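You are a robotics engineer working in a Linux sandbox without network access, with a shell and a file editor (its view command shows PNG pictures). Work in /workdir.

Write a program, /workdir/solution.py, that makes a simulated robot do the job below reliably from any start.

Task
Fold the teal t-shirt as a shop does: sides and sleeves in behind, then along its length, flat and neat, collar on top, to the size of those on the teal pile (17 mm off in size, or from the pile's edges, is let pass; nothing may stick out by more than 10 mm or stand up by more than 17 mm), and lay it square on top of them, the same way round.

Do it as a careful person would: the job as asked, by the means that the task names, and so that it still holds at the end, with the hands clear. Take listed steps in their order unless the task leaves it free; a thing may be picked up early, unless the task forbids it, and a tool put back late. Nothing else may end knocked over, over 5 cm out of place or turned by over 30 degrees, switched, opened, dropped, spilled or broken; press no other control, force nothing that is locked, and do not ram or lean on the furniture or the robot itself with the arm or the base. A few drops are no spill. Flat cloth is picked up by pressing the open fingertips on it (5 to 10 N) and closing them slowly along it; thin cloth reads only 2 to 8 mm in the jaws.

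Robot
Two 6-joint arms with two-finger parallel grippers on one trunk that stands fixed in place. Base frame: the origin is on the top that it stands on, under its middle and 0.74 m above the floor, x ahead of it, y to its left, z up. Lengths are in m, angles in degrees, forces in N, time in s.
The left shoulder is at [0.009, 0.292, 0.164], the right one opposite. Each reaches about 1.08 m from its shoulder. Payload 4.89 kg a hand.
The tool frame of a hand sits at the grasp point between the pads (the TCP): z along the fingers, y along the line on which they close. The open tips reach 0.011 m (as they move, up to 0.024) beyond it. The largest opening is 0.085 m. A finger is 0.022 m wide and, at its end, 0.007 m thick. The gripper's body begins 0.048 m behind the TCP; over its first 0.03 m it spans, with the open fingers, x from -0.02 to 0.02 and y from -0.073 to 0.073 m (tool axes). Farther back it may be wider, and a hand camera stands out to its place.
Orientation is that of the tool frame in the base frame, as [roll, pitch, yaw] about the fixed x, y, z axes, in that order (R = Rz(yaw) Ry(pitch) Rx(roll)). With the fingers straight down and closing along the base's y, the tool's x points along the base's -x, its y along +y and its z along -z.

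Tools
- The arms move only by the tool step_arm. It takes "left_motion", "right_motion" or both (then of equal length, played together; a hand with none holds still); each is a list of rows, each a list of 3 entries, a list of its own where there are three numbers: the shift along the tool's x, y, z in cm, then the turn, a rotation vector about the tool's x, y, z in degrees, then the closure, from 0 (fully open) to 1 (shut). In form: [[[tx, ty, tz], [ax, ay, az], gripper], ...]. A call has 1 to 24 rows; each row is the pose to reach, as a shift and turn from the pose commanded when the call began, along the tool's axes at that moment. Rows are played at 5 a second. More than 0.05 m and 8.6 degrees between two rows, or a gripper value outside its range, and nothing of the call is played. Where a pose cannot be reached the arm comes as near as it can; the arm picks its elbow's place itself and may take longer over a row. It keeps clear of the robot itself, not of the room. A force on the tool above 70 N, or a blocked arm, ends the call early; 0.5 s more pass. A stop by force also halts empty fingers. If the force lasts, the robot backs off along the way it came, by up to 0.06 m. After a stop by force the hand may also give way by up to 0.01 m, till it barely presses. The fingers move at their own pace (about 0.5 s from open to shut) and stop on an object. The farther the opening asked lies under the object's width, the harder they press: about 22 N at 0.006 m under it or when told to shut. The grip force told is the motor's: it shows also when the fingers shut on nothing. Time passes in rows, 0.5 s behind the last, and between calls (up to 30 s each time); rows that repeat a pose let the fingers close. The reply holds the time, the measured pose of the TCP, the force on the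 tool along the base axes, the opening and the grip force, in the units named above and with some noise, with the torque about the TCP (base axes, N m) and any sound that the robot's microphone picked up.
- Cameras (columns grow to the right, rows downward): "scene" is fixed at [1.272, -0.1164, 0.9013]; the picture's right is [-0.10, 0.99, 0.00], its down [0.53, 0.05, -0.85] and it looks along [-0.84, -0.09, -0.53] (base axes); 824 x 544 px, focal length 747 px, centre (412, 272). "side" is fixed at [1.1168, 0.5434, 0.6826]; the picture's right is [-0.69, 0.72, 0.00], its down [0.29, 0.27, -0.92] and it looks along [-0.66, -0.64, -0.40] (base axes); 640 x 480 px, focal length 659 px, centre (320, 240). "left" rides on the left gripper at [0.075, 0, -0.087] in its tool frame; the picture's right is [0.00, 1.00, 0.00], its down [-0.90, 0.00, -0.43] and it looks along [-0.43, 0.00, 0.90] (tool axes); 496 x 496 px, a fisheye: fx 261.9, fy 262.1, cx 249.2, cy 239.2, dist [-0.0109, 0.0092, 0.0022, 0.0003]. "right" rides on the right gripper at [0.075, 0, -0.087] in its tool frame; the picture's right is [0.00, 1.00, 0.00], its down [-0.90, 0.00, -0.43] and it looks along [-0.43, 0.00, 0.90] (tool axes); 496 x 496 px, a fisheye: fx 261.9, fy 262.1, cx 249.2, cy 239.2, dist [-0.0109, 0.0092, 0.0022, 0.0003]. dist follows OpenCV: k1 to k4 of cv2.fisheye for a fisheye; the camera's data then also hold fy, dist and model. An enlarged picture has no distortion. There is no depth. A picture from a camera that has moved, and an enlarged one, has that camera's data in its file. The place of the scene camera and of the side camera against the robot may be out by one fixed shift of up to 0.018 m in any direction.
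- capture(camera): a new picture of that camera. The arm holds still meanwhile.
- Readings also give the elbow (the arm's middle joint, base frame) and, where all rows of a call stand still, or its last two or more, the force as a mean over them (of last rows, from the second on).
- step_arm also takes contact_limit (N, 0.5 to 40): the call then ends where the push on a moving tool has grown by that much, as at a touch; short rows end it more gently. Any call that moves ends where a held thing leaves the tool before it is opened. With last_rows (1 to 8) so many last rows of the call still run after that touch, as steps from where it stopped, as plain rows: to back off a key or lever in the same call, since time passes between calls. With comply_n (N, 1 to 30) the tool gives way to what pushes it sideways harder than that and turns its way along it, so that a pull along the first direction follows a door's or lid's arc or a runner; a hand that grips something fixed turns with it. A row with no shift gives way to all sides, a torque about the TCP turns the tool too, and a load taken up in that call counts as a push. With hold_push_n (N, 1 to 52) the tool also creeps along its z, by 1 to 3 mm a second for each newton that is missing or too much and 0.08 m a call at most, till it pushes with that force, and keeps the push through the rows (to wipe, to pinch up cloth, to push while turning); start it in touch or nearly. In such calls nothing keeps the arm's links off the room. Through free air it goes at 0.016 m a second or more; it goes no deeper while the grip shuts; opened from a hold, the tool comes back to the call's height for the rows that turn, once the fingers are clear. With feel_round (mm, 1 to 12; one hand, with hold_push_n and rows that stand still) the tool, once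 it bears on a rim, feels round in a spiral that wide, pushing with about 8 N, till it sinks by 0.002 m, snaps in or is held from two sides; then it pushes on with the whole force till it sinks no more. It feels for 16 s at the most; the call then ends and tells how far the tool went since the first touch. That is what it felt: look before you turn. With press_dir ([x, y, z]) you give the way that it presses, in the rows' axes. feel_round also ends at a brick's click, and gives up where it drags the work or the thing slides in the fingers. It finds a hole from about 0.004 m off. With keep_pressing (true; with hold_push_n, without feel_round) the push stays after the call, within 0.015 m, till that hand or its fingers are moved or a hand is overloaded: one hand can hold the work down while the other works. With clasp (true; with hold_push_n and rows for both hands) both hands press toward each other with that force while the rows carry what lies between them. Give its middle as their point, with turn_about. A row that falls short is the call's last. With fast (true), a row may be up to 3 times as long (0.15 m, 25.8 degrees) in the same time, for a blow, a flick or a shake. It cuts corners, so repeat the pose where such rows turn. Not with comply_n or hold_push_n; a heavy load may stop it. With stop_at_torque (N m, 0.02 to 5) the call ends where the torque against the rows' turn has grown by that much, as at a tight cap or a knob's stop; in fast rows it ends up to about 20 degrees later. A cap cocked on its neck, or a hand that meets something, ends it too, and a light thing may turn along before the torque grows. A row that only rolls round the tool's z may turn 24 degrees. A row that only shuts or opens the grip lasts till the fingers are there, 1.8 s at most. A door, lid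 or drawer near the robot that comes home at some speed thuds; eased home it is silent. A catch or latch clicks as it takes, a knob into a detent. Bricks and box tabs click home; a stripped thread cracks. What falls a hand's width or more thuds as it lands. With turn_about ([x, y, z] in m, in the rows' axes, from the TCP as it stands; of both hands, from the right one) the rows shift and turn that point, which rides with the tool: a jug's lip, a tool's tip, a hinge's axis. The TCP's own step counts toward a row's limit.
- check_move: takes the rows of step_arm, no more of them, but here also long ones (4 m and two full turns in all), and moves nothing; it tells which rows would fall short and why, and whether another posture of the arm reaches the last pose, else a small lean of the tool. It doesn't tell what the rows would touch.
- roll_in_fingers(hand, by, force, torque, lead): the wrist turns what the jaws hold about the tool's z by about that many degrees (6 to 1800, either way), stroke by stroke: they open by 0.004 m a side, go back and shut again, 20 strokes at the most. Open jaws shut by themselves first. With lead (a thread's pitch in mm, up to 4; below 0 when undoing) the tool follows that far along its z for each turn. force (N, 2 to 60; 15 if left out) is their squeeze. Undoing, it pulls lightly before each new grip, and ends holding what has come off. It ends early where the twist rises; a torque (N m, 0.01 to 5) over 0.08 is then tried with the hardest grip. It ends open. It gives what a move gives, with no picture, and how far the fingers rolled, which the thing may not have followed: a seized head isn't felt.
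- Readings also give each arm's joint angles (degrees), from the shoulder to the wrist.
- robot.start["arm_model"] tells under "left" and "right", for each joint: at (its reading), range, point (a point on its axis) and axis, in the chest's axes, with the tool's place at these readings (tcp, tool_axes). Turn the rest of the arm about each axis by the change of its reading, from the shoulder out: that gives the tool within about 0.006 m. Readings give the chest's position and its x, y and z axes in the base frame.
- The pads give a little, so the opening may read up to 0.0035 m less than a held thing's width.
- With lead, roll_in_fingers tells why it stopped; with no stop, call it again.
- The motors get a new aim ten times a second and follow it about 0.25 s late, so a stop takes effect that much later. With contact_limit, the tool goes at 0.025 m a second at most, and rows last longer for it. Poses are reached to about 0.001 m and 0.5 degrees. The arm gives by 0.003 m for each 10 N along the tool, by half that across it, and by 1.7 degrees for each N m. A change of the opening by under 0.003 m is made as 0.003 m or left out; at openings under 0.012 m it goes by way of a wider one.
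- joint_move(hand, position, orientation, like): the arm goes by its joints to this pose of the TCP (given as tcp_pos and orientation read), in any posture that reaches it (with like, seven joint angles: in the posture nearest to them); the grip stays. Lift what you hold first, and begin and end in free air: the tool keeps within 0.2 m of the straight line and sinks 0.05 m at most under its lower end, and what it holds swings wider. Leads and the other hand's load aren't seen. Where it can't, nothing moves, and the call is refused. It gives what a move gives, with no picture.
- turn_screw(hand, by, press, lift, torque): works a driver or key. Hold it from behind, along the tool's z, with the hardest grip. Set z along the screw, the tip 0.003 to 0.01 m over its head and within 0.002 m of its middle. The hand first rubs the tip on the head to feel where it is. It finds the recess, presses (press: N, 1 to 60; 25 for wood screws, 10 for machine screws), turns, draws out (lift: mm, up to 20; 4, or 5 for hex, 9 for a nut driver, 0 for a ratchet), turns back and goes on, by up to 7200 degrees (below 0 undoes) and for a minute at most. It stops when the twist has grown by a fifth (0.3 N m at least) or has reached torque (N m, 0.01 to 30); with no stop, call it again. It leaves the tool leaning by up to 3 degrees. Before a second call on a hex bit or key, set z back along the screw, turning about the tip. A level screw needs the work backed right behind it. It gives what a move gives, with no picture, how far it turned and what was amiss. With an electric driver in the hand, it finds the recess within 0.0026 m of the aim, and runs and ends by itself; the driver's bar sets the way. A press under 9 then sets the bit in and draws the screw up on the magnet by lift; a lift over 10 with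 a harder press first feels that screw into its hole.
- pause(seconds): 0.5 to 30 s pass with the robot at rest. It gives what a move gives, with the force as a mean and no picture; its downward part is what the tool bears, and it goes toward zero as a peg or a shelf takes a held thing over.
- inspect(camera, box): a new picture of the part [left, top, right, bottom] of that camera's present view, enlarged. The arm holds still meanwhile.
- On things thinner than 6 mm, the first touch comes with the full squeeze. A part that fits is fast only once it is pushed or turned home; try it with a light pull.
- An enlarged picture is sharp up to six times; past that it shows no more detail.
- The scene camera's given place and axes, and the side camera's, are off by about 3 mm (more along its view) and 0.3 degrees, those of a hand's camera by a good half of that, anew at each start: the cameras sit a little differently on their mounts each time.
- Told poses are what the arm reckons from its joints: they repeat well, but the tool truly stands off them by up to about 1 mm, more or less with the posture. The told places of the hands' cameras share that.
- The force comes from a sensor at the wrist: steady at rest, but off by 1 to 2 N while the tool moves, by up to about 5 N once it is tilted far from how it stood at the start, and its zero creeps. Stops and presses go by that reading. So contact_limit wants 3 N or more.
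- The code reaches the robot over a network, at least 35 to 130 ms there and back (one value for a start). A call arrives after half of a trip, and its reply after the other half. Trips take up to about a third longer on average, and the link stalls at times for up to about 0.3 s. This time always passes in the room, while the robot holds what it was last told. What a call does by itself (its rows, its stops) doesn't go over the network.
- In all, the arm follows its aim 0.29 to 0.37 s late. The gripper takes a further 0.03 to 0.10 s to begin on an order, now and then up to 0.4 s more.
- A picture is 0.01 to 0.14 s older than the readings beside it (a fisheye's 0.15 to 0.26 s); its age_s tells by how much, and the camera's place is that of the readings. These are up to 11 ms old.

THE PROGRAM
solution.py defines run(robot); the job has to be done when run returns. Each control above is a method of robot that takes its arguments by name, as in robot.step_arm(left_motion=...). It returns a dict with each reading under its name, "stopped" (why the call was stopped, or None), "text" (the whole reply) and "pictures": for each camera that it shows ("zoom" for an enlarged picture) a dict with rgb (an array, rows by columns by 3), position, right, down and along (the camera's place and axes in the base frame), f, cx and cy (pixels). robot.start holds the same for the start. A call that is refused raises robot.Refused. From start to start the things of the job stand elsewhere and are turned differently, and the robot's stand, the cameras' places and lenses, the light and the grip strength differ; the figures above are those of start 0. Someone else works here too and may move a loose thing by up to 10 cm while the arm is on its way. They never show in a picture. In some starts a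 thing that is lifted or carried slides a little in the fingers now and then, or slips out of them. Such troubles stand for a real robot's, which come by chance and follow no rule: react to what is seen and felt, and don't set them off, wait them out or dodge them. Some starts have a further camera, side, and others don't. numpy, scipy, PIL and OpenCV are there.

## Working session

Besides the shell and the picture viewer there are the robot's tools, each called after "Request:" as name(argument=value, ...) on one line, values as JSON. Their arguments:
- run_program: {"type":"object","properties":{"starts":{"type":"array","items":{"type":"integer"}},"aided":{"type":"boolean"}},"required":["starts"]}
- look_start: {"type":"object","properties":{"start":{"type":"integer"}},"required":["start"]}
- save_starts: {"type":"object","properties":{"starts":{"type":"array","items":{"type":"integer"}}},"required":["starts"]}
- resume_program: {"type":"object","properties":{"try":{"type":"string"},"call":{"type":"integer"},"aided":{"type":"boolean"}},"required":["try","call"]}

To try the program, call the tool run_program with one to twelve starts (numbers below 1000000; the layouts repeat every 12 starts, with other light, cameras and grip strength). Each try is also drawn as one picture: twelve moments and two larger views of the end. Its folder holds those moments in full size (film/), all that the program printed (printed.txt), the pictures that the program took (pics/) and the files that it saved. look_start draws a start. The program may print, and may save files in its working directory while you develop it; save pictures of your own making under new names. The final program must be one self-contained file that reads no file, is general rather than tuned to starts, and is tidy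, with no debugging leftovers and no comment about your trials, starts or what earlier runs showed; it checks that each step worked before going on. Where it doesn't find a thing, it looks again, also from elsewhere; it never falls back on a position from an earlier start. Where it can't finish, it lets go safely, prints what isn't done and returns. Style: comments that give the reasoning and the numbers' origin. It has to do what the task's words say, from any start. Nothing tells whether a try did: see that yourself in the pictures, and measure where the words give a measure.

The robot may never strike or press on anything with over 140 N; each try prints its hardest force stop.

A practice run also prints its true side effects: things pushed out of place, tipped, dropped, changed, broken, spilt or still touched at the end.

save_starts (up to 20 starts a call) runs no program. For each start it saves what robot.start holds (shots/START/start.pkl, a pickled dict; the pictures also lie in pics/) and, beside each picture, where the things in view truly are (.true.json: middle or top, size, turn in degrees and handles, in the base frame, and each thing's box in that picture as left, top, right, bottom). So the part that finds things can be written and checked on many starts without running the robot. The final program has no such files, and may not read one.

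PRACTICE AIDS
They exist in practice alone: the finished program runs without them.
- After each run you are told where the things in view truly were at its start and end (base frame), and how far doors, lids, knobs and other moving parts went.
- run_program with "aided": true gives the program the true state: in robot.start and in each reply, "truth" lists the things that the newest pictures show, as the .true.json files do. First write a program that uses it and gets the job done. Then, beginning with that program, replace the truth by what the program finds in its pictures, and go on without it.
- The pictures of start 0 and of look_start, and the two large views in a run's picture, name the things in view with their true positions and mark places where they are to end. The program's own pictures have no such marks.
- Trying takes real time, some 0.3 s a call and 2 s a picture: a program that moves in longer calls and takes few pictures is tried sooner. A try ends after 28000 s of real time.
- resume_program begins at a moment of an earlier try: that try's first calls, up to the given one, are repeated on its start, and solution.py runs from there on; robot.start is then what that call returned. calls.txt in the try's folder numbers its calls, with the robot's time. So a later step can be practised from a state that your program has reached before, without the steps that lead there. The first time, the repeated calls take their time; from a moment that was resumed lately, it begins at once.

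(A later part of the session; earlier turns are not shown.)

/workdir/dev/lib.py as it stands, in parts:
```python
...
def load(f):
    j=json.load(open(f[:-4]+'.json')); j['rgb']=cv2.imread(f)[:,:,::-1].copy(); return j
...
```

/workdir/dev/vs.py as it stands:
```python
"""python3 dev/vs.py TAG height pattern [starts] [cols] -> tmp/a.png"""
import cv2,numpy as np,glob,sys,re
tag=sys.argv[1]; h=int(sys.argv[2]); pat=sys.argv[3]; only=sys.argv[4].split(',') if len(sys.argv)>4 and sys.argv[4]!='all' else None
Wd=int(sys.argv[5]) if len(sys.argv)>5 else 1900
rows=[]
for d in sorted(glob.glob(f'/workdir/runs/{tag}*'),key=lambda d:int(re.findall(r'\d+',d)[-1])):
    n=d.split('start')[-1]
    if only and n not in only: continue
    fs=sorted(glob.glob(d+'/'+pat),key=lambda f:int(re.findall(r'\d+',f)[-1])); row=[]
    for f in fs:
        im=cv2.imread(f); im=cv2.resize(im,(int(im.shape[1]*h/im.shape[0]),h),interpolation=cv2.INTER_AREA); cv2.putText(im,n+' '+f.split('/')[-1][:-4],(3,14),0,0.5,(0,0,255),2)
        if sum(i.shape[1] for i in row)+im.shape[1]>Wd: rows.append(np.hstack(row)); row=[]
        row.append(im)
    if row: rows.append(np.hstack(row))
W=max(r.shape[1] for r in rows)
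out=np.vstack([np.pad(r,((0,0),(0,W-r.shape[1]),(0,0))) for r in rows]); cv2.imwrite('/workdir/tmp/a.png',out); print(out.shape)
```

View /workdir/tmp/a.png

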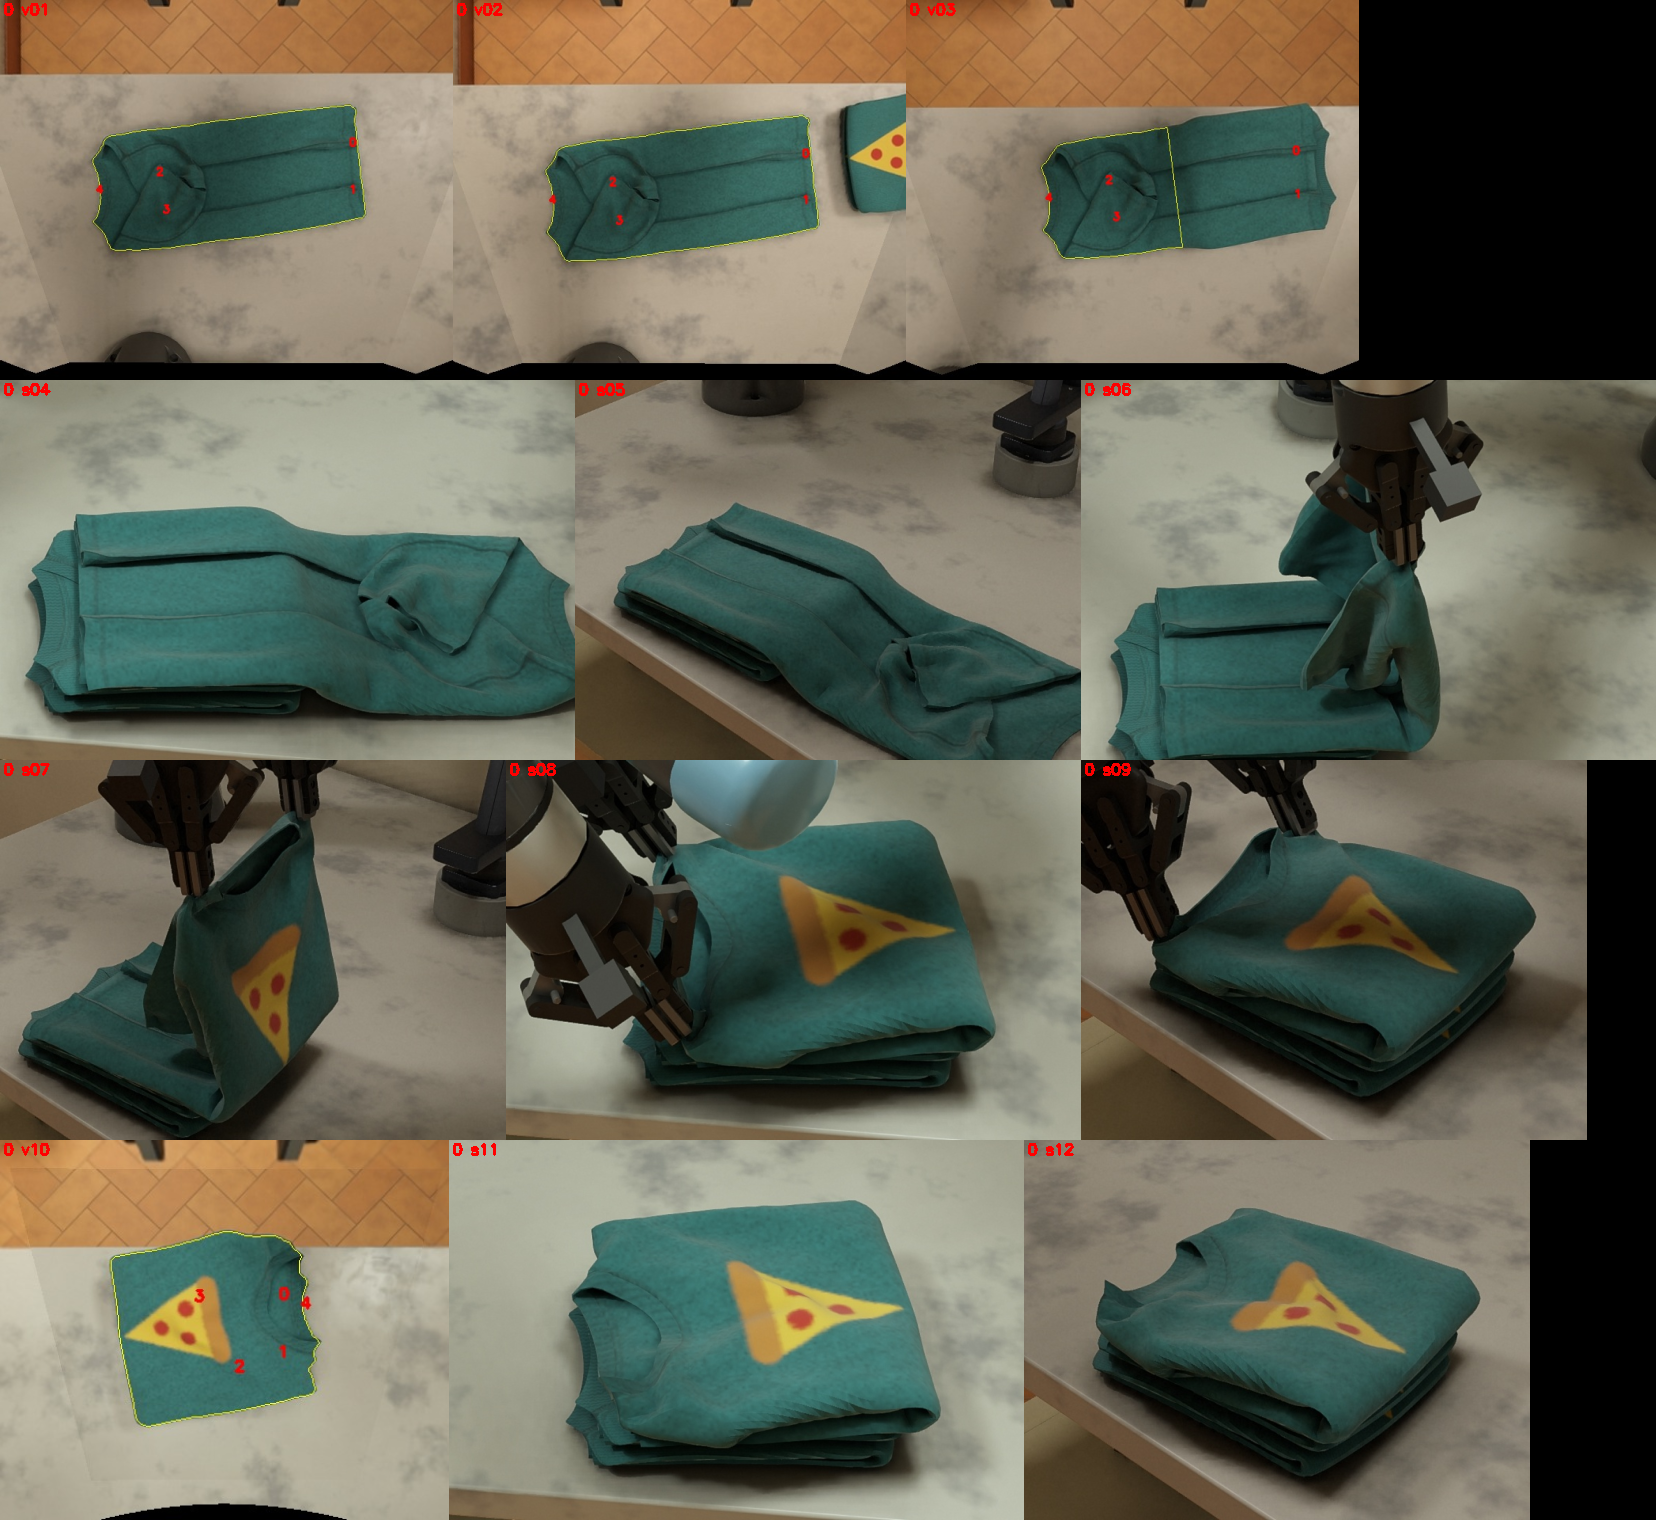

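```bash
cd /workdir && python3 -c "
import json,glob
f=sorted(glob.glob('shots/0/**/*.true.json',recursive=True))[0]
print(f)
d=json.load(open(f))
for t in (d if isinstance(d,list) else d.get('things',d)):
    print(t)
" | cut -c1-900; ls runs/028_start0 runs/028_start0/film | head -60; grep '  step' runs/028_start0/log.txt | cut -c1-220
```

```text
shots/0/pics/000_left.true.json
{'name': 'teal t-shirt', 'centre': [0.191, -0.082, 0.032], 'corners': [[0.291, -0.052, 0.011], [0.108, 0.011, 0.012], [0.08, -0.097, 0.006], [0.29, -0.152, 0.004]], 'top_z': 0.108, 'own_corners': [[0.268, -0.042, 0.002], [0.2, -0.083, 0.002], [0.115, -0.002, 0.001], [0.268, -0.136, 0.001]], 'lies_open': 0.21, 'neck': [0.097, -0.083, 0.002], 'box': [56, -59, 216, 57]}
{'name': 'folded teal t-shirt', 'centre': [0.38, -0.281, 0.031], 'size': [0.189, 0.229, 0.021], 'yaw': 90.0, 'tilt': 0, 'foot_top_z': [0.021, 0.042], 'box': [-12, 13, 122, 168]}
{'name': 'folded teal t-shirt', 'centre': [0.37, -0.284, 0.01], 'size': [0.189, 0.229, 0.021], 'yaw': 87.0, 'tilt': 0, 'foot_top_z': [-0.002, 0.022], 'box': [3, 15, 122, 159]}
runs/028_start0:
calls.txt
film
film.png
log.txt
pics
printed.txt
s04.jpg
s05.jpg
s06.jpg
s07.jpg
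s08.jpg
s09.jpg
s11.jpg
s12.jpg
solution.py
v01.jpg
v02.jpg
v03.jpg
v10.jpg

runs/028_start0/film:
00_170s.png
01_173s.png
02_183s.png
03_183s.png
04_193s.png
05_207s.png
06_221s.png
07_233s.png
08_246s.png
09_246s.png
10_262s.png
11_270s.png
  step 13 t 176.7 real 6  err 0.002 (r (0.418 -0.500 0.324) [0.0, 0.0, 0.5] 0.0401) top (0.037)
  step 15 t 180.5 real 9  err 0.003 (l (0.142 0.112 0.031) [-0.9, -0.1, 0.9] 0.0405) top (0.037)
  step 1 t 181.5 real 13  err 0.002 (l (0.142 0.112 0.027) [-0.8, 0.3, 1.6] 0.0405) top (0.037)
  step 1 t 183.2 real 20  err 0.003 (l (0.143 0.111 0.026) [-1.6, -0.7, 10.9] 0.0405) top (0.036)
  step 23 t 188.5 real 44  err 0.002 (l (0.368 0.456 0.026) [-0.9, -3.1, 7.4] 0.0401) top (0.036)
  step 2 t 189.7 real 47  err 0.002 (l (0.367 0.457 0.103) [-0.9, -1.0, 0.3] 0.0395) top (0.036)
  step 14 t 193.3 real 49  err 0.001 (l (0.448 0.290 0.403) [0.2, 0.2, -0.1] 0.0395) top (0.036)
  step 5 t 195.4 real 53  err 0.001 (l (0.421 0.501 0.324) [0.3, -0.6, -0.3] 0.0395) top (0.036)
  step 10 t 198.6 real 56  err 0.002 (r (0.378 -0.280 0.058) [0.3, 0.1, 0.8] 0.0851) top (0.036)
  step 1 t 199.6 real 57  err 0.001 (r (0.379 -0.280 0.054) [0.0, 0.4, 0.9] 0.0851) top (0.036)
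  step 1 t 200.5 real 58  err 0.002 (r (0.379 -0.280 0.050) [-0.3, 0.2, 2.6] 0.0851) top (0.036)
  step 1 t 201.5 real 60  err 0.002 (r (0.379 -0.280 0.049) [-0.7, 0.4, 3.4] 0.0851) top (0.036)
  step 1 t 202.5 real 61  err 0.002 (r (0.379 -0.280 0.048) [-1.5, 0.5, 6.0] 0.0851) top (0.036)
  step 20 t 207.2 real 68  err 0.002 (r (0.433 -0.081 0.048) [-0.2, -2.2, 5.9] 0.0857) top (0.036)
  step 2 t 208.4 real 71  err 0.001 (r (0.433 -0.081 0.126) [0.4, 0.1, 0.2] 0.0851) top (0.036)
  step 10 t 211.2 real 73  err 0.001 (r (0.499 -0.081 0.323) [0.0, 0.0, 0.3] 0.0401) top (0.036)
  step 11 t 214.5 real 78  err 0.002 (l (0.465 0.290 0.403) [-0.2, 0.3, 0.2] 0.0395) (r (0.418 -0.500 0.324) [0.2, 0.3, 0.4] 0.0401) top (0.036)
  step 24 t 220.6 real 85  err 0.003 (l (0.484 0.089 0.040) [-0.3, 0.1, 0.7] 0.0304) (r (0.342 0.071 0.042) [0.2, 0.3, 1.0] 0.0300) top (0.036)
  step 1 t 221.6 real 90  err 0.002 (l (0.484 0.089 0.028) [-0.7, -0.7, 5.0] 0.0308) (r (0.342 0.072 0.029) [0.9, 0.3, 2.8] 0.0300) top (0.036)
  step 1 t 222.6 real 95  err 0.003 (l (0.484 0.089 0.028) [-1.4, -0.1, 7.8] 0.0308) (r (0.342 0.072 0.028) [0.2, -0.1, 7.2] 0.0300) top (0.036)
  step 5 t 225.0 real 110  err 0.003 (l (0.483 0.104 0.029) [0.0, -2.5, 8.1] 0.0036) (r (0.340 0.086 0.029) [1.3, -1.8, 8.9] 0.0044) top (0.036)
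  step 11 t 228.1 real 127  err 0.002 (l (0.507 -0.007 0.239) [-0.4, 0.1, -0.5] 0.0032) (r (0.368 -0.027 0.241) [1.0, 0.4, 0.1] 0.0040) top (0.228)
  step 11 t 231.1 real 142  err 0.003 (l (0.524 -0.135 0.072) [0.1, 0.8, 2.4] 0.0036) (r (0.384 -0.155 0.074) [0.7, 0.7, 1.2] 0.0040) top (0.064)
  step 4 t 232.8 real 151  err 0.003 (l (0.527 -0.164 0.132) [0.4, -0.1, -0.3] 0.0217) (r (0.388 -0.183 0.134) [0.3, 0.3, 0.4] 0.0220) top (0.061)
  step 24 t 238.4 real 155  err 0.002 (l (0.503 0.090 0.384) [0.1, -0.3, 0.2] 0.0405) (r (0.417 -0.485 0.317) [0.1, 0.5, 0.0] 0.0401) top (0.061)
  step 2 t 239.6 real 156  err 0.002 (l (0.500 0.117 0.402) [0.2, -0.4, -0.5] 0.0405) (r (0.418 -0.500 0.325) [0.2, 0.6, 0.3] 0.0401) top (0.061)
  step 22 t 245.6 real 166  err 0.002 (l (0.479 0.247 0.042) [-0.4, 0.4, 0.9] 0.0325) (r (0.327 0.234 0.042) [0.5, 0.5, 0.7] 0.0315) top (0.061)
  step 1 t 246.6 real 172  err 0.002 (l (0.480 0.247 0.029) [-1.1, 0.6, 2.5] 0.0325) (r (0.327 0.234 0.029) [0.2, 0.4, 2.9] 0.0319) top (0.061)
  step 1 t 247.6 real 177  err 0.003 (l (0.480 0.247 0.028) [-0.8, 0.4, 7.6] 0.0329) (r (0.327 0.234 0.028) [-0.3, 0.2, 7.5] 0.0319) top (0.061)
  step 5 t 249.3 real 188  err 0.004 (l (0.486 0.233 0.029) [-1.5, 1.8, 8.6] 0.0029) (r (0.327 0.220 0.029) [0.6, 1.8, 7.0] 0.0000) top (0.061)
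  step 3 t 250.7 real 195  err 0.001 (r (0.327 0.230 0.041) [0.4, 0.4, 0.7] 0.0401) top (0.061)
  step 1 t 251.7 real 200  err 0.001 (r (0.327 0.230 0.028) [0.6, 0.0, 1.9] 0.0401) top (0.061)
  step 1 t 252.6 real 205  err 0.003 (r (0.327 0.230 0.027) [0.5, 0.4, 5.4] 0.0405) top (0.061)
  step 5 t 254.4 real 216  err 0.004 (r (0.327 0.211 0.028) [0.2, 2.2, 7.3] 0.0051) top (0.061)
  step 15 t 258.2 real 239  err 0.002 (l (0.516 0.019 0.264) [-0.6, -0.1, 0.4] 0.0025) (r (0.354 -0.002 0.265) [1.3, 0.9, 0.2] 0.0040) top (0.258)
  step 14 t 262.1 real 265  err 0.003 (l (0.539 -0.166 0.081) [-1.4, -0.4, 1.5] 0.0025) (r (0.378 -0.188 0.083) [2.7, 1.9, 0.5] 0.0040) top (0.086)
  step 4 t 263.9 real 278  err 0.003 (l (0.540 -0.193 0.141) [-1.3, -0.5, 0.2] 0.0203) (r (0.381 -0.216 0.142) [2.2, 1.2, -0.4] 0.0220) top (0.080)
  step 21 t 268.9 real 283  err 0.001 (r (0.499 -0.081 0.324) [0.3, -0.3, 0.4] 0.0401) (l (0.421 0.501 0.324) [0.0, -0.5, 0.3] 0.0405) top (0.080)
```

```bash
cd /workdir && for t in 024 025 026 027; do echo == $t; grep -E 'FINAL|EDGES placed' runs/${t}_start0/log.txt | cut -c1-260; done; sed -n '/^def go/,$p' runs/025_start0/solution.py; sed -n '/def carry/,/def recover/p' old/src_022/job.py | head -90; python3 dev/vs.py 025 300 '[sv][0-9]*.jpg' all 1900
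```

```text
== 024
== 025
EDGES placed 0.368-0.043j -99.0 sides -106/89 -101/97 -97/97 -92/100 -90/99 ends 5/195 -3/207 -8/202 -12/212 -14/197
FINAL top 0.094 corners (-0.119+0.084j -0.099-0.107j 0.078-0.094j 0.069+0.097j) own (0.073+0.032j 0.071-0.040j -0.062+0.014j -0.025-0.032j) pile moved 0.015-0.001j
== 026
EDGES placed 0.368-0.043j -99.0 sides -103/89 -99/94 -97/99 -91/98 -89/96 ends 13/196 9/215 2/229 2/231 0/232
FINAL top 0.082 corners (-0.104+0.085j -0.097-0.106j 0.079-0.094j 0.123+0.070j) own (0.073+0.031j 0.071-0.038j -0.058+0.013j -0.017-0.032j) pile moved -0.000-0.000j
== 027
EDGES placed 0.368-0.043j -99.0 sides -103/89 -100/94 -97/98 -92/98 -90/95 ends 13/196 9/216 2/230 1/231 0/232
FINAL top 0.080 corners (-0.105+0.085j -0.097-0.106j 0.079-0.094j 0.123+0.070j) own (0.073+0.031j 0.071-0.038j -0.058+0.013j -0.017-0.032j) pile moved -0.000-0.000j
EDGES placed 0.495-0.292j 174.0 sides -108/85 -104/91 -100/95 -95/94 -93/92 ends 12/196 8/219 2/227 0/230 0/224
FINAL top 0.082 corners (-0.095-0.108j 0.078-0.093j 0.122+0.071j -0.103+0.085j) own (0.072+0.031j 0.070-0.039j -0.058+0.013j -0.018-0.034j) pile moved -0.001-0.001j
def go(robot):
    j=setup(robot,(0.38-0.281j,-1+0j)); a=j.arms
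    o,t,outline=see_strip(j,0.517+0.11j,-1+0j)
    o,t,outline=to_station(j,o,t,0.35-0.14j,-1j)
    shots(j,(*xy(o+0.21*t),0.01),0.25)
    drag_up(j,o,t,outline,'right')
    over(j,'right')
    def carry(self, fold, turn, outline):
        """Lift the packet by its collar end and lay it on the pile, which turns it collar side up."""
        arms, along = self.arms, turn * np.sign(turn.real)
        local = (outline.points - fold) / turn
        length = local.real.max()
        if V['hold'] == 'side':
            hang, across = min(length - 0.04, 0.385 - length), WIDTH / 2 - 0.02
            arms.pinch({hand: (fold + turn * hang + 1j * along * SIDE[hand] * across, -1j * along * SIDE[hand], 0.032, degrees(along)) for hand in HANDS}, 0.008)
        else:
            across = V['across']
            edge = np.mean([local.real[np.abs(local.imag - side * across) < 0.004].max() for side in (1, -1)])
            hang = edge - V['bite']
            arms.pinch({hand: (fold + turn * hang + 1j * along * SIDE[hand] * across, -turn, V['bite'] + 0.008, degrees(along) - 90 * SIDE[hand])
                        for hand in HANDS}, 0.008)
        log('hang', length, hang)  #D
        shots(self, (*xy(fold + turn * 0.11), 0.02))  #D
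        arms.move({hand: [arms.moved(hand, -turn * hang * part, hang * up) for part, up in ((0.1, 0.35), (0.5, 0.85), (0.85, 1.5))]
                   for hand in HANDS}, step=0.03)
        ways = self.laying(*self.pile, length, hang, across)
        arms.move({hand: [points[0]] * 4 for hand, points in ways.items()}, step=0.035)
        shots(self, arms.pose['left'][:3] / 2 + arms.pose['right'][:3] / 2 - [0, 0, 0.1])  #D
        arms.move({hand: points[1:] for hand, points in ways.items()}, step=0.02)
        shots(self, (*xy(self.pile[0]), 0.05))  #D
        outward = self.pile[1] * np.sign(self.pile[1].real) * 1j
        arms.let_go({hand: outward * SIDE[hand] if V['hold'] == 'side' else self.pile[1] for hand in HANDS}, 0.04)

    def place(self, fold, turn):
        fold, turn, _ = self.look_at_packet(fold, turn)
        home = self.pile
        shifts = sorted((x - 1j * y * np.sign(home[0].imag) for x in np.arange(0, 0.19, 0.03) for y in np.arange(0, 0.46, 0.05)), key=abs)
        shift = next((s for s in shifts if (self.pile_box() + s).real.max() < self.front
                      and self.can_push(home[0] + s, home[1], home[0]) and self.can_lay(home[0] + s, home[1])), None)
        log('shift', shift)  #D
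        if shift is None:
            raise Trouble('the pile is out of reach')
        box = self.pile_box() + shift
        stage = next(p for p in 0.34 - 1j * np.arange(0, 0.4, 0.01) * np.sign(home[0].imag) if distance_to(box, p)[0] > 0.17)
        middle = fold + turn * LENGTH / 2
        self.slide(middle, [stage - middle], degrees(-home[1] / turn), 0.022, 4)
        for _ in range(3):
            if abs(home[0] + shift - self.pile[0]) < 0.02:
                break
            rest = home[0] + shift - self.pile[0]
            self.slide(self.pile[0], [rest.real + 0j, 1.05 * rest], degrees(home[1] / self.pile[1]), PILE_TOP + 0.006, 5)
            self.pile = (home[0] + shift, home[1])
            self.look_at_pile()
        self.look_at_pile()
        self.carry(*self.look_at_packet(stage + home[1] * LENGTH / 2, -home[1]))
        view = self.look(self.pile[0], 0.16 + 0.16j, PILE_TOP + 0.012, height=0.3)
        log_view(self, view, view.outlines(view.cloth(), 0.01)[0]); log_pile(self)  #D
        log_placed(self, view)  #D
        shots(self, (*xy(self.pile[0]), 0.05))  #D
        self.pile_top += 0.021
        V['tries'] = 0  #D
        self.push_pile_to(home[0])

    def pushing(self, middle, turn, goal, axis):
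        """Hand, waypoints and shift of a push on the pile's lowest shirt, towards `goal` along one of its axes."""
        rest, half = ((goal - middle) / (axis * turn)).real, (PILE_HALF / axis).real
        hand, ahead = 'left' if middle.imag > 0 else 'right', np.sign(rest) * axis * turn
        facing = (degrees(ahead) + 90 - 30 * SIDE[hand]) % 180 - 90 + 30 * SIDE[hand]
        pushes = [np.array([pose(middle + (along - half - 0.004) * ahead, z, yaw, lean * ahead, WIDEST) for along, z in (
            (-0.025, 0.1), (-0.025, 0), (abs(rest), 0), (abs(rest) - 0.025, 0), (abs(rest) - 0.03, 0.1))])
            for lean in (25, 10, 0) for yaw in (facing, facing - 180 * np.sign(facing))]
        return hand, min(pushes, key=lambda poses: arm_rods(hand, poses)[1].max()), abs(rest) * ahead

    def can_push(self, middle, turn, goal):
        for axis in (1j, 1):
            hand, poses, shift = self.pushing(middle, turn, goal, axis)
            if abs(shift) > 0.03 and arm_rods(hand, poses)[1].max() > 0.005 ** 2:
                return False
            middle += shift
        return True

    def push_pile_to(self, goal):
        """Push the pile first across, then along; two open fingers keep it straight."""
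        for axis in (1j, 1):
            hand, poses, shift = self.pushing(*self.pile, goal, axis)
            log('push', shift, poses[2], arm_rods(hand, poses)[1].max() ** 0.5)  #D
            if abs(shift) > 0.015 and arm_rods(hand, poses)[1].max() < 0.02 ** 2:
                self.arms.move({OTHER[hand]: parked(OTHER[hand])})
                self.arms.move({hand: poses}, step=[0.047, 0.04, 0.02, 0.03, 0.047], exact=4)
                self.pile = (self.pile[0] + shift, self.pile[1])
                self.look_at_pile()
                shots(self, (*xy(self.pile[0]), 0.05))  #D

    def recover(self):
(1200, 1666, 3)
```

View /workdir/tmp/a.png

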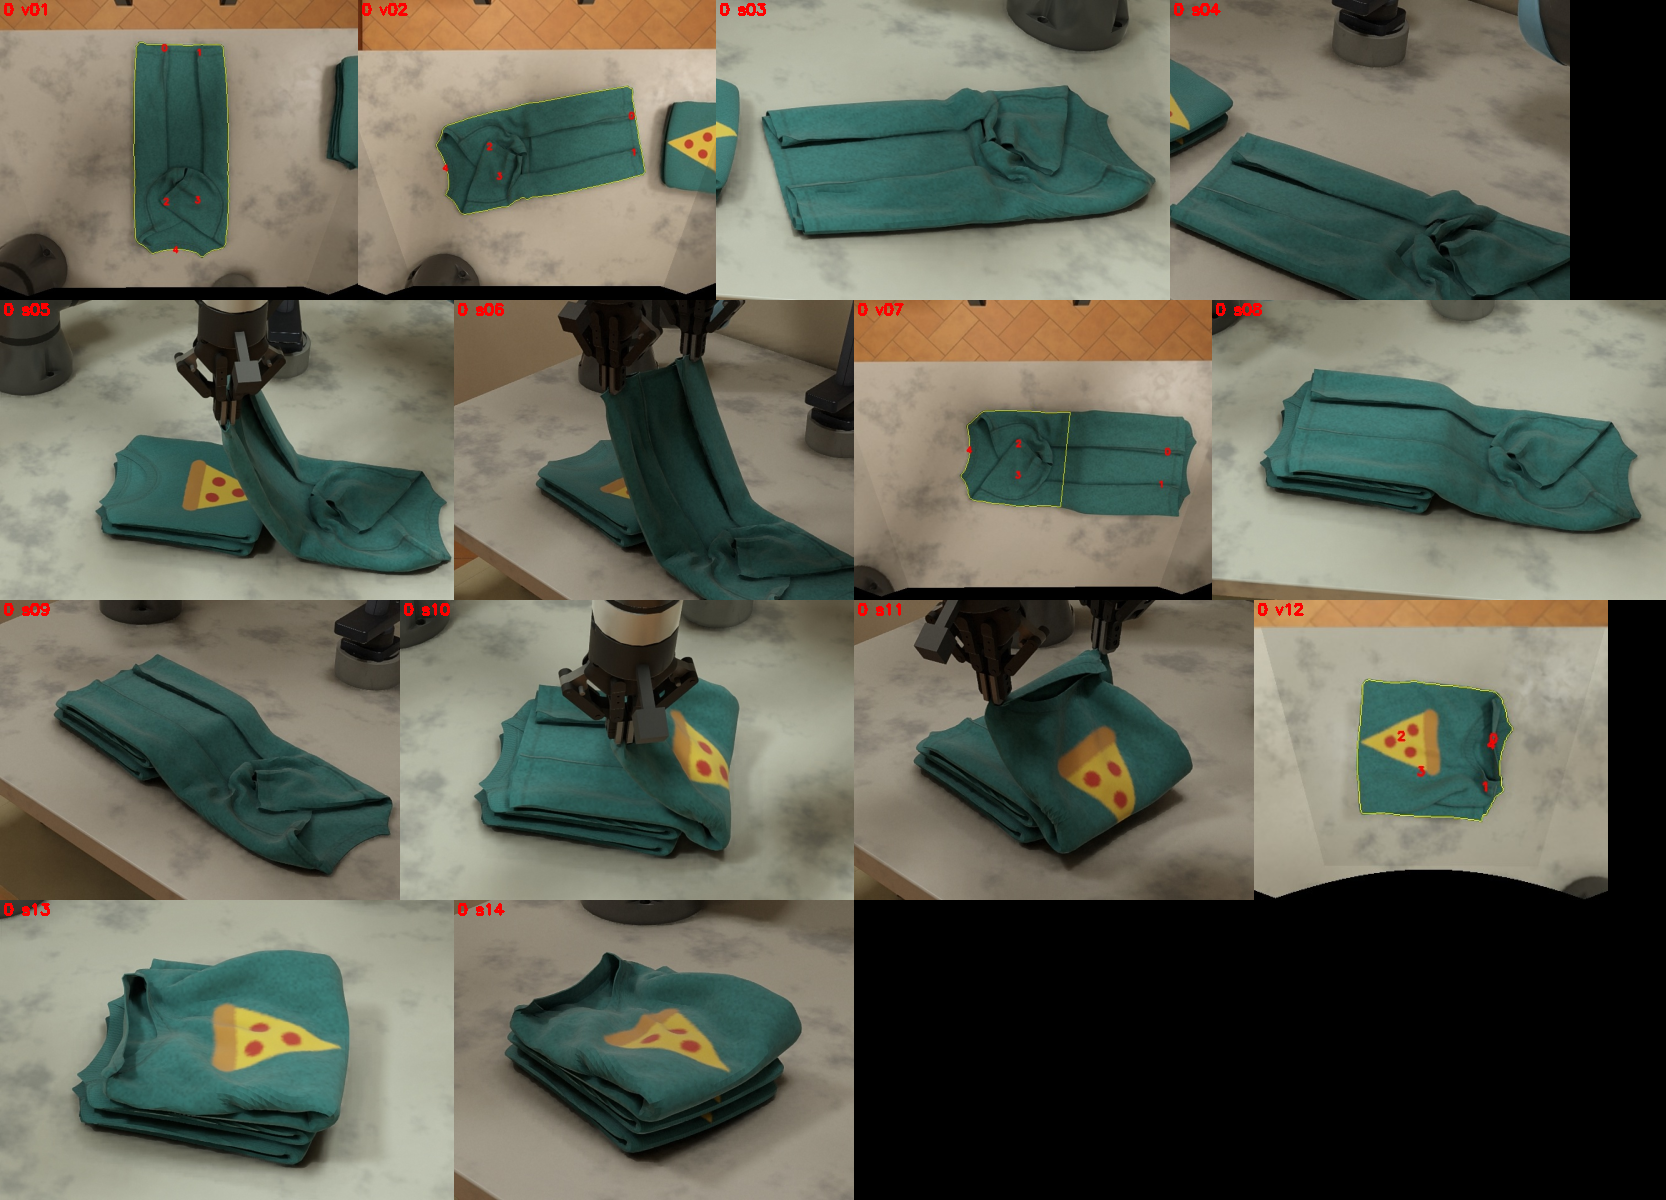

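```bash
cd /workdir && sed -n '/def fold_length/,/def carry/p' old/src_022/job.py; grep -hE 'packet|EDGES fold|hang' runs/022_start{0,8,9,11,5,6}/log.txt | cut -c1-250; grep -E 'TRUTH view' runs/022_start0/log.txt | cut -c1-200; sed -n 85,110p runs/022_start0/calls.txt
```

```text
    def fold_length(self, origin, turn, outline):
        """Fold the hem over onto the shoulders; returns the fold's middle and the collar's direction."""
        local = (outline.points - origin) / turn
        fold = local.real.max() - LENGTH
        spots, goals = {}, {}
        for hand in HANDS:
            across = own(hand, GRIP * 1j)
            hem = local.real[np.abs(local.imag - across.imag) < 0.004].min()
            spots[hand] = bite(origin + turn * (hem + across), turn, like=-90.0 * SIDE[hand])
            goals[hand] = origin + turn * (2 * fold - hem - V['short'] + across)
        self.arms.pinch(spots, 0.004)
        # First away from the mast, where the hands would have no room to let go.
        away = max(0.015, 0.17 - (origin + turn * local.real.max()).real)
        self.arms.move({hand: self.arms.moved(hand, -turn * away, 0.012) for hand in HANDS}, step=0.025)
        self.roll_over({hand: goal - turn * away for hand, goal in goals.items()}, 0.075, 0.006, 0.018)
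        return origin + turn * (fold - away), turn

    def look_at_packet(self, fold, turn, z=0.015):
        """The folded shirt's fold, direction and outline, from the two sides and the fold."""
        self.shirt_at = fold + turn * LENGTH / 2
        _, outline = self.look_at_shirt(z, 0.16 + 0.16j, height=0.3)
        plain = PACKET.real < LENGTH - 0.06
        fold, turn, off = outline.fit(PACKET[plain], tangents(PACKET)[plain],
                                      outline.points.mean() - turn * PACKET.mean(), turn)
        log_edges('packet', outline, fold, turn)  #D
        return fold, turn, outline

    # ------------------------------------------------------------ onto the pile

    def slide(self, start, shifts, angle, height, force):
        """Press both open fingertips on a folded thing and slide and turn it over the smooth top."""
        hand = 'left' if (start + shifts[-1] / 2).imag > 0 else 'right'
        yaw = -angle / 2 - 20 * SIDE[hand]
        poses, _ = grips(hand, start + WIDEST / 2 * heading(yaw + 90), heading(yaw + 90), WIDEST, yaw, 20, height)
        if not len(poses):
            raise Trouble('there is no room to slide it')
        self.arms.move({OTHER[hand]: parked(OTHER[hand])})
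        self.arms.press(hand, poses[0], force)
        self.arms.move({hand: [self.arms.moved(hand) + pose(shift, 0, angle * (k + 1) / len(shifts))
                               for k, shift in enumerate(shifts)]}, step=0.03, exact=len(shifts))
        self.arms.move({hand: self.arms.moved(hand, up=0.08)})

    def laying(self, middle, turn, length=LENGTH, hang=LENGTH - 0.05, across=GRIP):
        """Waypoints that lay the packet, hanging by its collar end, on a pile there: fold first."""
        along = turn * np.sign(turn.real)
        yaw = {hand: degrees(along) - (0 if V['hold'] == 'side' else 90 * SIDE[hand]) for hand in HANDS}
        return {hand: [pose(middle + turn * (ahead - length / 2) + 1j * along * SIDE[hand] * across, PILE_TOP + up, yaw[hand], lean * turn * V['lean'])
                       for ahead, up, lean in ((0.012, hang + 0.05, 0), (0.014, hang + 0.005, 0), (0.6 * hang, 0.4 * hang + 0.028, -0.7),
                                               (hang, V['end'], -1))] for hand in HANDS}

    def can_lay(self, middle, turn):
        """Whether both hands reach over a pile there, with the packet hanging clear of the robot."""
        ways = self.laying(middle, turn)
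        ways = {hand: points + [points[-1] + pose(0.04 * turn, up, opening=0.025) for up in (0, 0.06)] for hand, points in ways.items()}
        rows, worst = self.arms.plan(ways, start={hand: ways[hand][0] + pose(0j, 0.1) for hand in HANDS})
        robot = np.concatenate([arm_rods(hand, rows[hand][2:3])[0][0, :3] for hand in HANDS])
        hanging = np.array([[rows[hand][2, :3], rows[hand][2, :3] - LENGTH * UP] for hand in HANDS])
        return (worst < 0.004 and max(norm(rows[hand][:, 4:6]).max() for hand in HANDS) < 38
                and rod_gap(robot[:, None], hanging).min() > 0.11)

    def carry(self, fold, turn, outline):
EDGES packet 0.376+0.111j -177.3 sides -98/95 -96/95 -96/98 -95/95 -94/93 ends 0/204 0/218 -1/213 0/228 1/212
EDGES packet 0.227+0.013j -8.475 sides -96/93 -93/94 -96/96 -95/95 -93/92 ends 1/207 0/221 -2/218 0/232 2/216
hang 0.235 0.184
EDGES packet 0.378+0.046j 178.4 sides -98/100 -97/96 -95/99 -96/97 -96/97 ends 3/214 0/225 -3/221 0/226 4/206
EDGES packet 0.227+0.018j -10.7 sides -97/97 -96/94 -95/99 -97/97 -97/97 ends 4/218 0/230 -5/227 0/232 6/212
hang 0.234 0.151
EDGES packet 0.384-0.154j -176.1 sides -97/101 -96/95 -97/96 -95/96 -88/98 ends 0/197 0/216 -2/210 0/228 1/211
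EDGES packet 0.446-0.088j -163.0 sides -96/100 -96/94 -97/96 -96/96 -89/97 ends 1/199 0/217 -2/211 0/228 1/212
hang 0.228 0.177
EDGES packet 0.377+0.027j -174.0 sides -101/98 -96/96 -95/96 -96/93 -93/95 ends 1/211 0/226 -2/213 0/228 0/197
EDGES packet 0.229+0.040j -25.0 sides -98/95 -94/96 -93/93 -94/93 -92/93 ends 0/210 0/226 -2/217 0/233 0/203
hang 0.234 0.151
EDGES packet 0.381+0.023j -173.1 sides -96/95 -94/94 -95/95 -95/93 -91/87 ends 3/206 0/215 -2/215 0/226 0/215
EDGES packet 0.225+0.032j -21.7 sides -97/96 -94/94 -94/94 -94/93 -92/88 ends 4/210 0/220 -2/218 0/229 0/217
hang 0.234 0.151
EDGES packet 0.373+0.135j -178.3 sides -102/96 -94/96 -94/94 -91/91 -91/88 ends 1/201 -1/214 -1/215 0/223 1/209
EDGES packet 0.239+0.006j 33.4 sides -99/96 -93/95 -95/94 -93/91 -91/90 ends 3/203 0/217 -3/217 0/224 2/211
hang 0.228 0.174
TRUTH view 1 t 5.600 ((0.268 -0.042 0.002) (0.200 -0.083 0.002) (0.115 -0.002 0.001) (0.268 -0.136 0.001)) (0.097 -0.083 0.002) top 0.108 open 0.210 rect (0.194 0.112)
TRUTH view 2 t 26.1 ((0.329 0.232 0.002) (0.404 0.134 0.018) (0.364 -0.112 0.176) (0.370 0.261 0.001)) (0.382 0.024 0.002) top 0.188 open 0.290 rect (0.386 0.094)
TRUTH view 3 t 52.7 ((0.237 0.271 0.008) (0.230 -0.043 0.004) (0.525 -0.125 0.012) (0.511 0.338 0.004)) (0.448 0.103 0.005) top 0.029 open 0.740 rect (0.499 0.298)
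TRUTH view 4 t 92.4 ((0.522 0.350 0.002) (0.319 0.122 0.011) (0.528 -0.152 0.011) (0.266 0.233 0.001)) (0.314 -0.019 0.002) top 0.043 open 0.640 rect (0.500 0.297)
TRUTH view 5 t 120.1 ((0.528 0.246 0.003) (0.528 -0.072 0.002) (0.432 -0.139 0.007) (0.411 0.328 0.002)) (0.325 0.088 0.005) top 0.032 open 0.500 rect (0.156 0.465)
TRUTH view 6 t 137.8 ((0.509 0.261 0.005) (0.517 -0.061 0.009) (0.211 -0.147 0.002) (0.187 0.326 0.001)) (0.101 0.085 0.003) top 0.018 open 0.960 rect (0.337 0.472)
TRUTH view 7 t 156.1 ((0.516 0.117 0.012) (0.515 -0.066 0.008) (0.210 -0.148 0.002) (0.204 0.029 0.013)) (0.101 0.083 0.002) top 0.037 open 0.720 rect (0.237 0.434)
TRUTH view 8 t 173.0 ((0.519 0.140 0.012) (0.509 0.068 0.018) (0.201 0.137 0.014) (0.204 0.072 0.009)) (0.101 0.117 0.002) top 0.037 open 0.540 rect (0.171 0.434)
TRUTH view 9 t 193.6 ((0.183 0.137 0.010) (0.197 0.056 0.013) (0.251 0.132 0.014) (0.262 0.068 0.007)) (0.158 0.109 0.002) top 0.040 open 0.300 rect (0.187 0.193)
TRUTH view 10 t 217.3 ((0.414 -0.049 0.008) (0.416 0.031 0.015) (0.348 -0.031 0.013) (0.349 0.033 0.007)) (0.445 -0.028 0.002) top 0.040 open 0.300 rect (0.209 0.185)
TRUTH view 17 t 249.1 ((0.386 -0.390 0.002) (0.383 -0.315 0.079) (0.406 -0.289 0.071) (0.404 -0.227 0.060)) (0.361 -0.212 0.061) top 0.109 open 0.250 rect (0.214 0.158)
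85 159.9 s step_arm
86 160.9 s step_arm
87 162.0 s step_arm
88 164.4 s step_arm
89 167.6 s step_arm
90 169.6 s step_arm
91 173.0 s step_arm
92 173.1 s capture
93 173.2 s inspect
94 177.1 s step_arm
95 178.1 s step_arm
96 179.1 s step_arm
97 181.2 s step_arm
98 182.8 s step_arm
99 187.0 s step_arm
100 188.6 s step_arm
101 193.6 s step_arm
102 193.7 s capture
103 193.8 s inspect
104 194.9 s step_arm
105 199.2 s step_arm
106 200.2 s step_arm
107 201.2 s step_arm
108 202.2 s step_arm
109 203.2 s step_arm
110 208.3 s step_arm
```

```bash
cd /workdir && python3 dev/vs.py 022 260 's[0-9]*.jpg' 0,8,11 1900
```

```text
(1560, 1871, 3)
```

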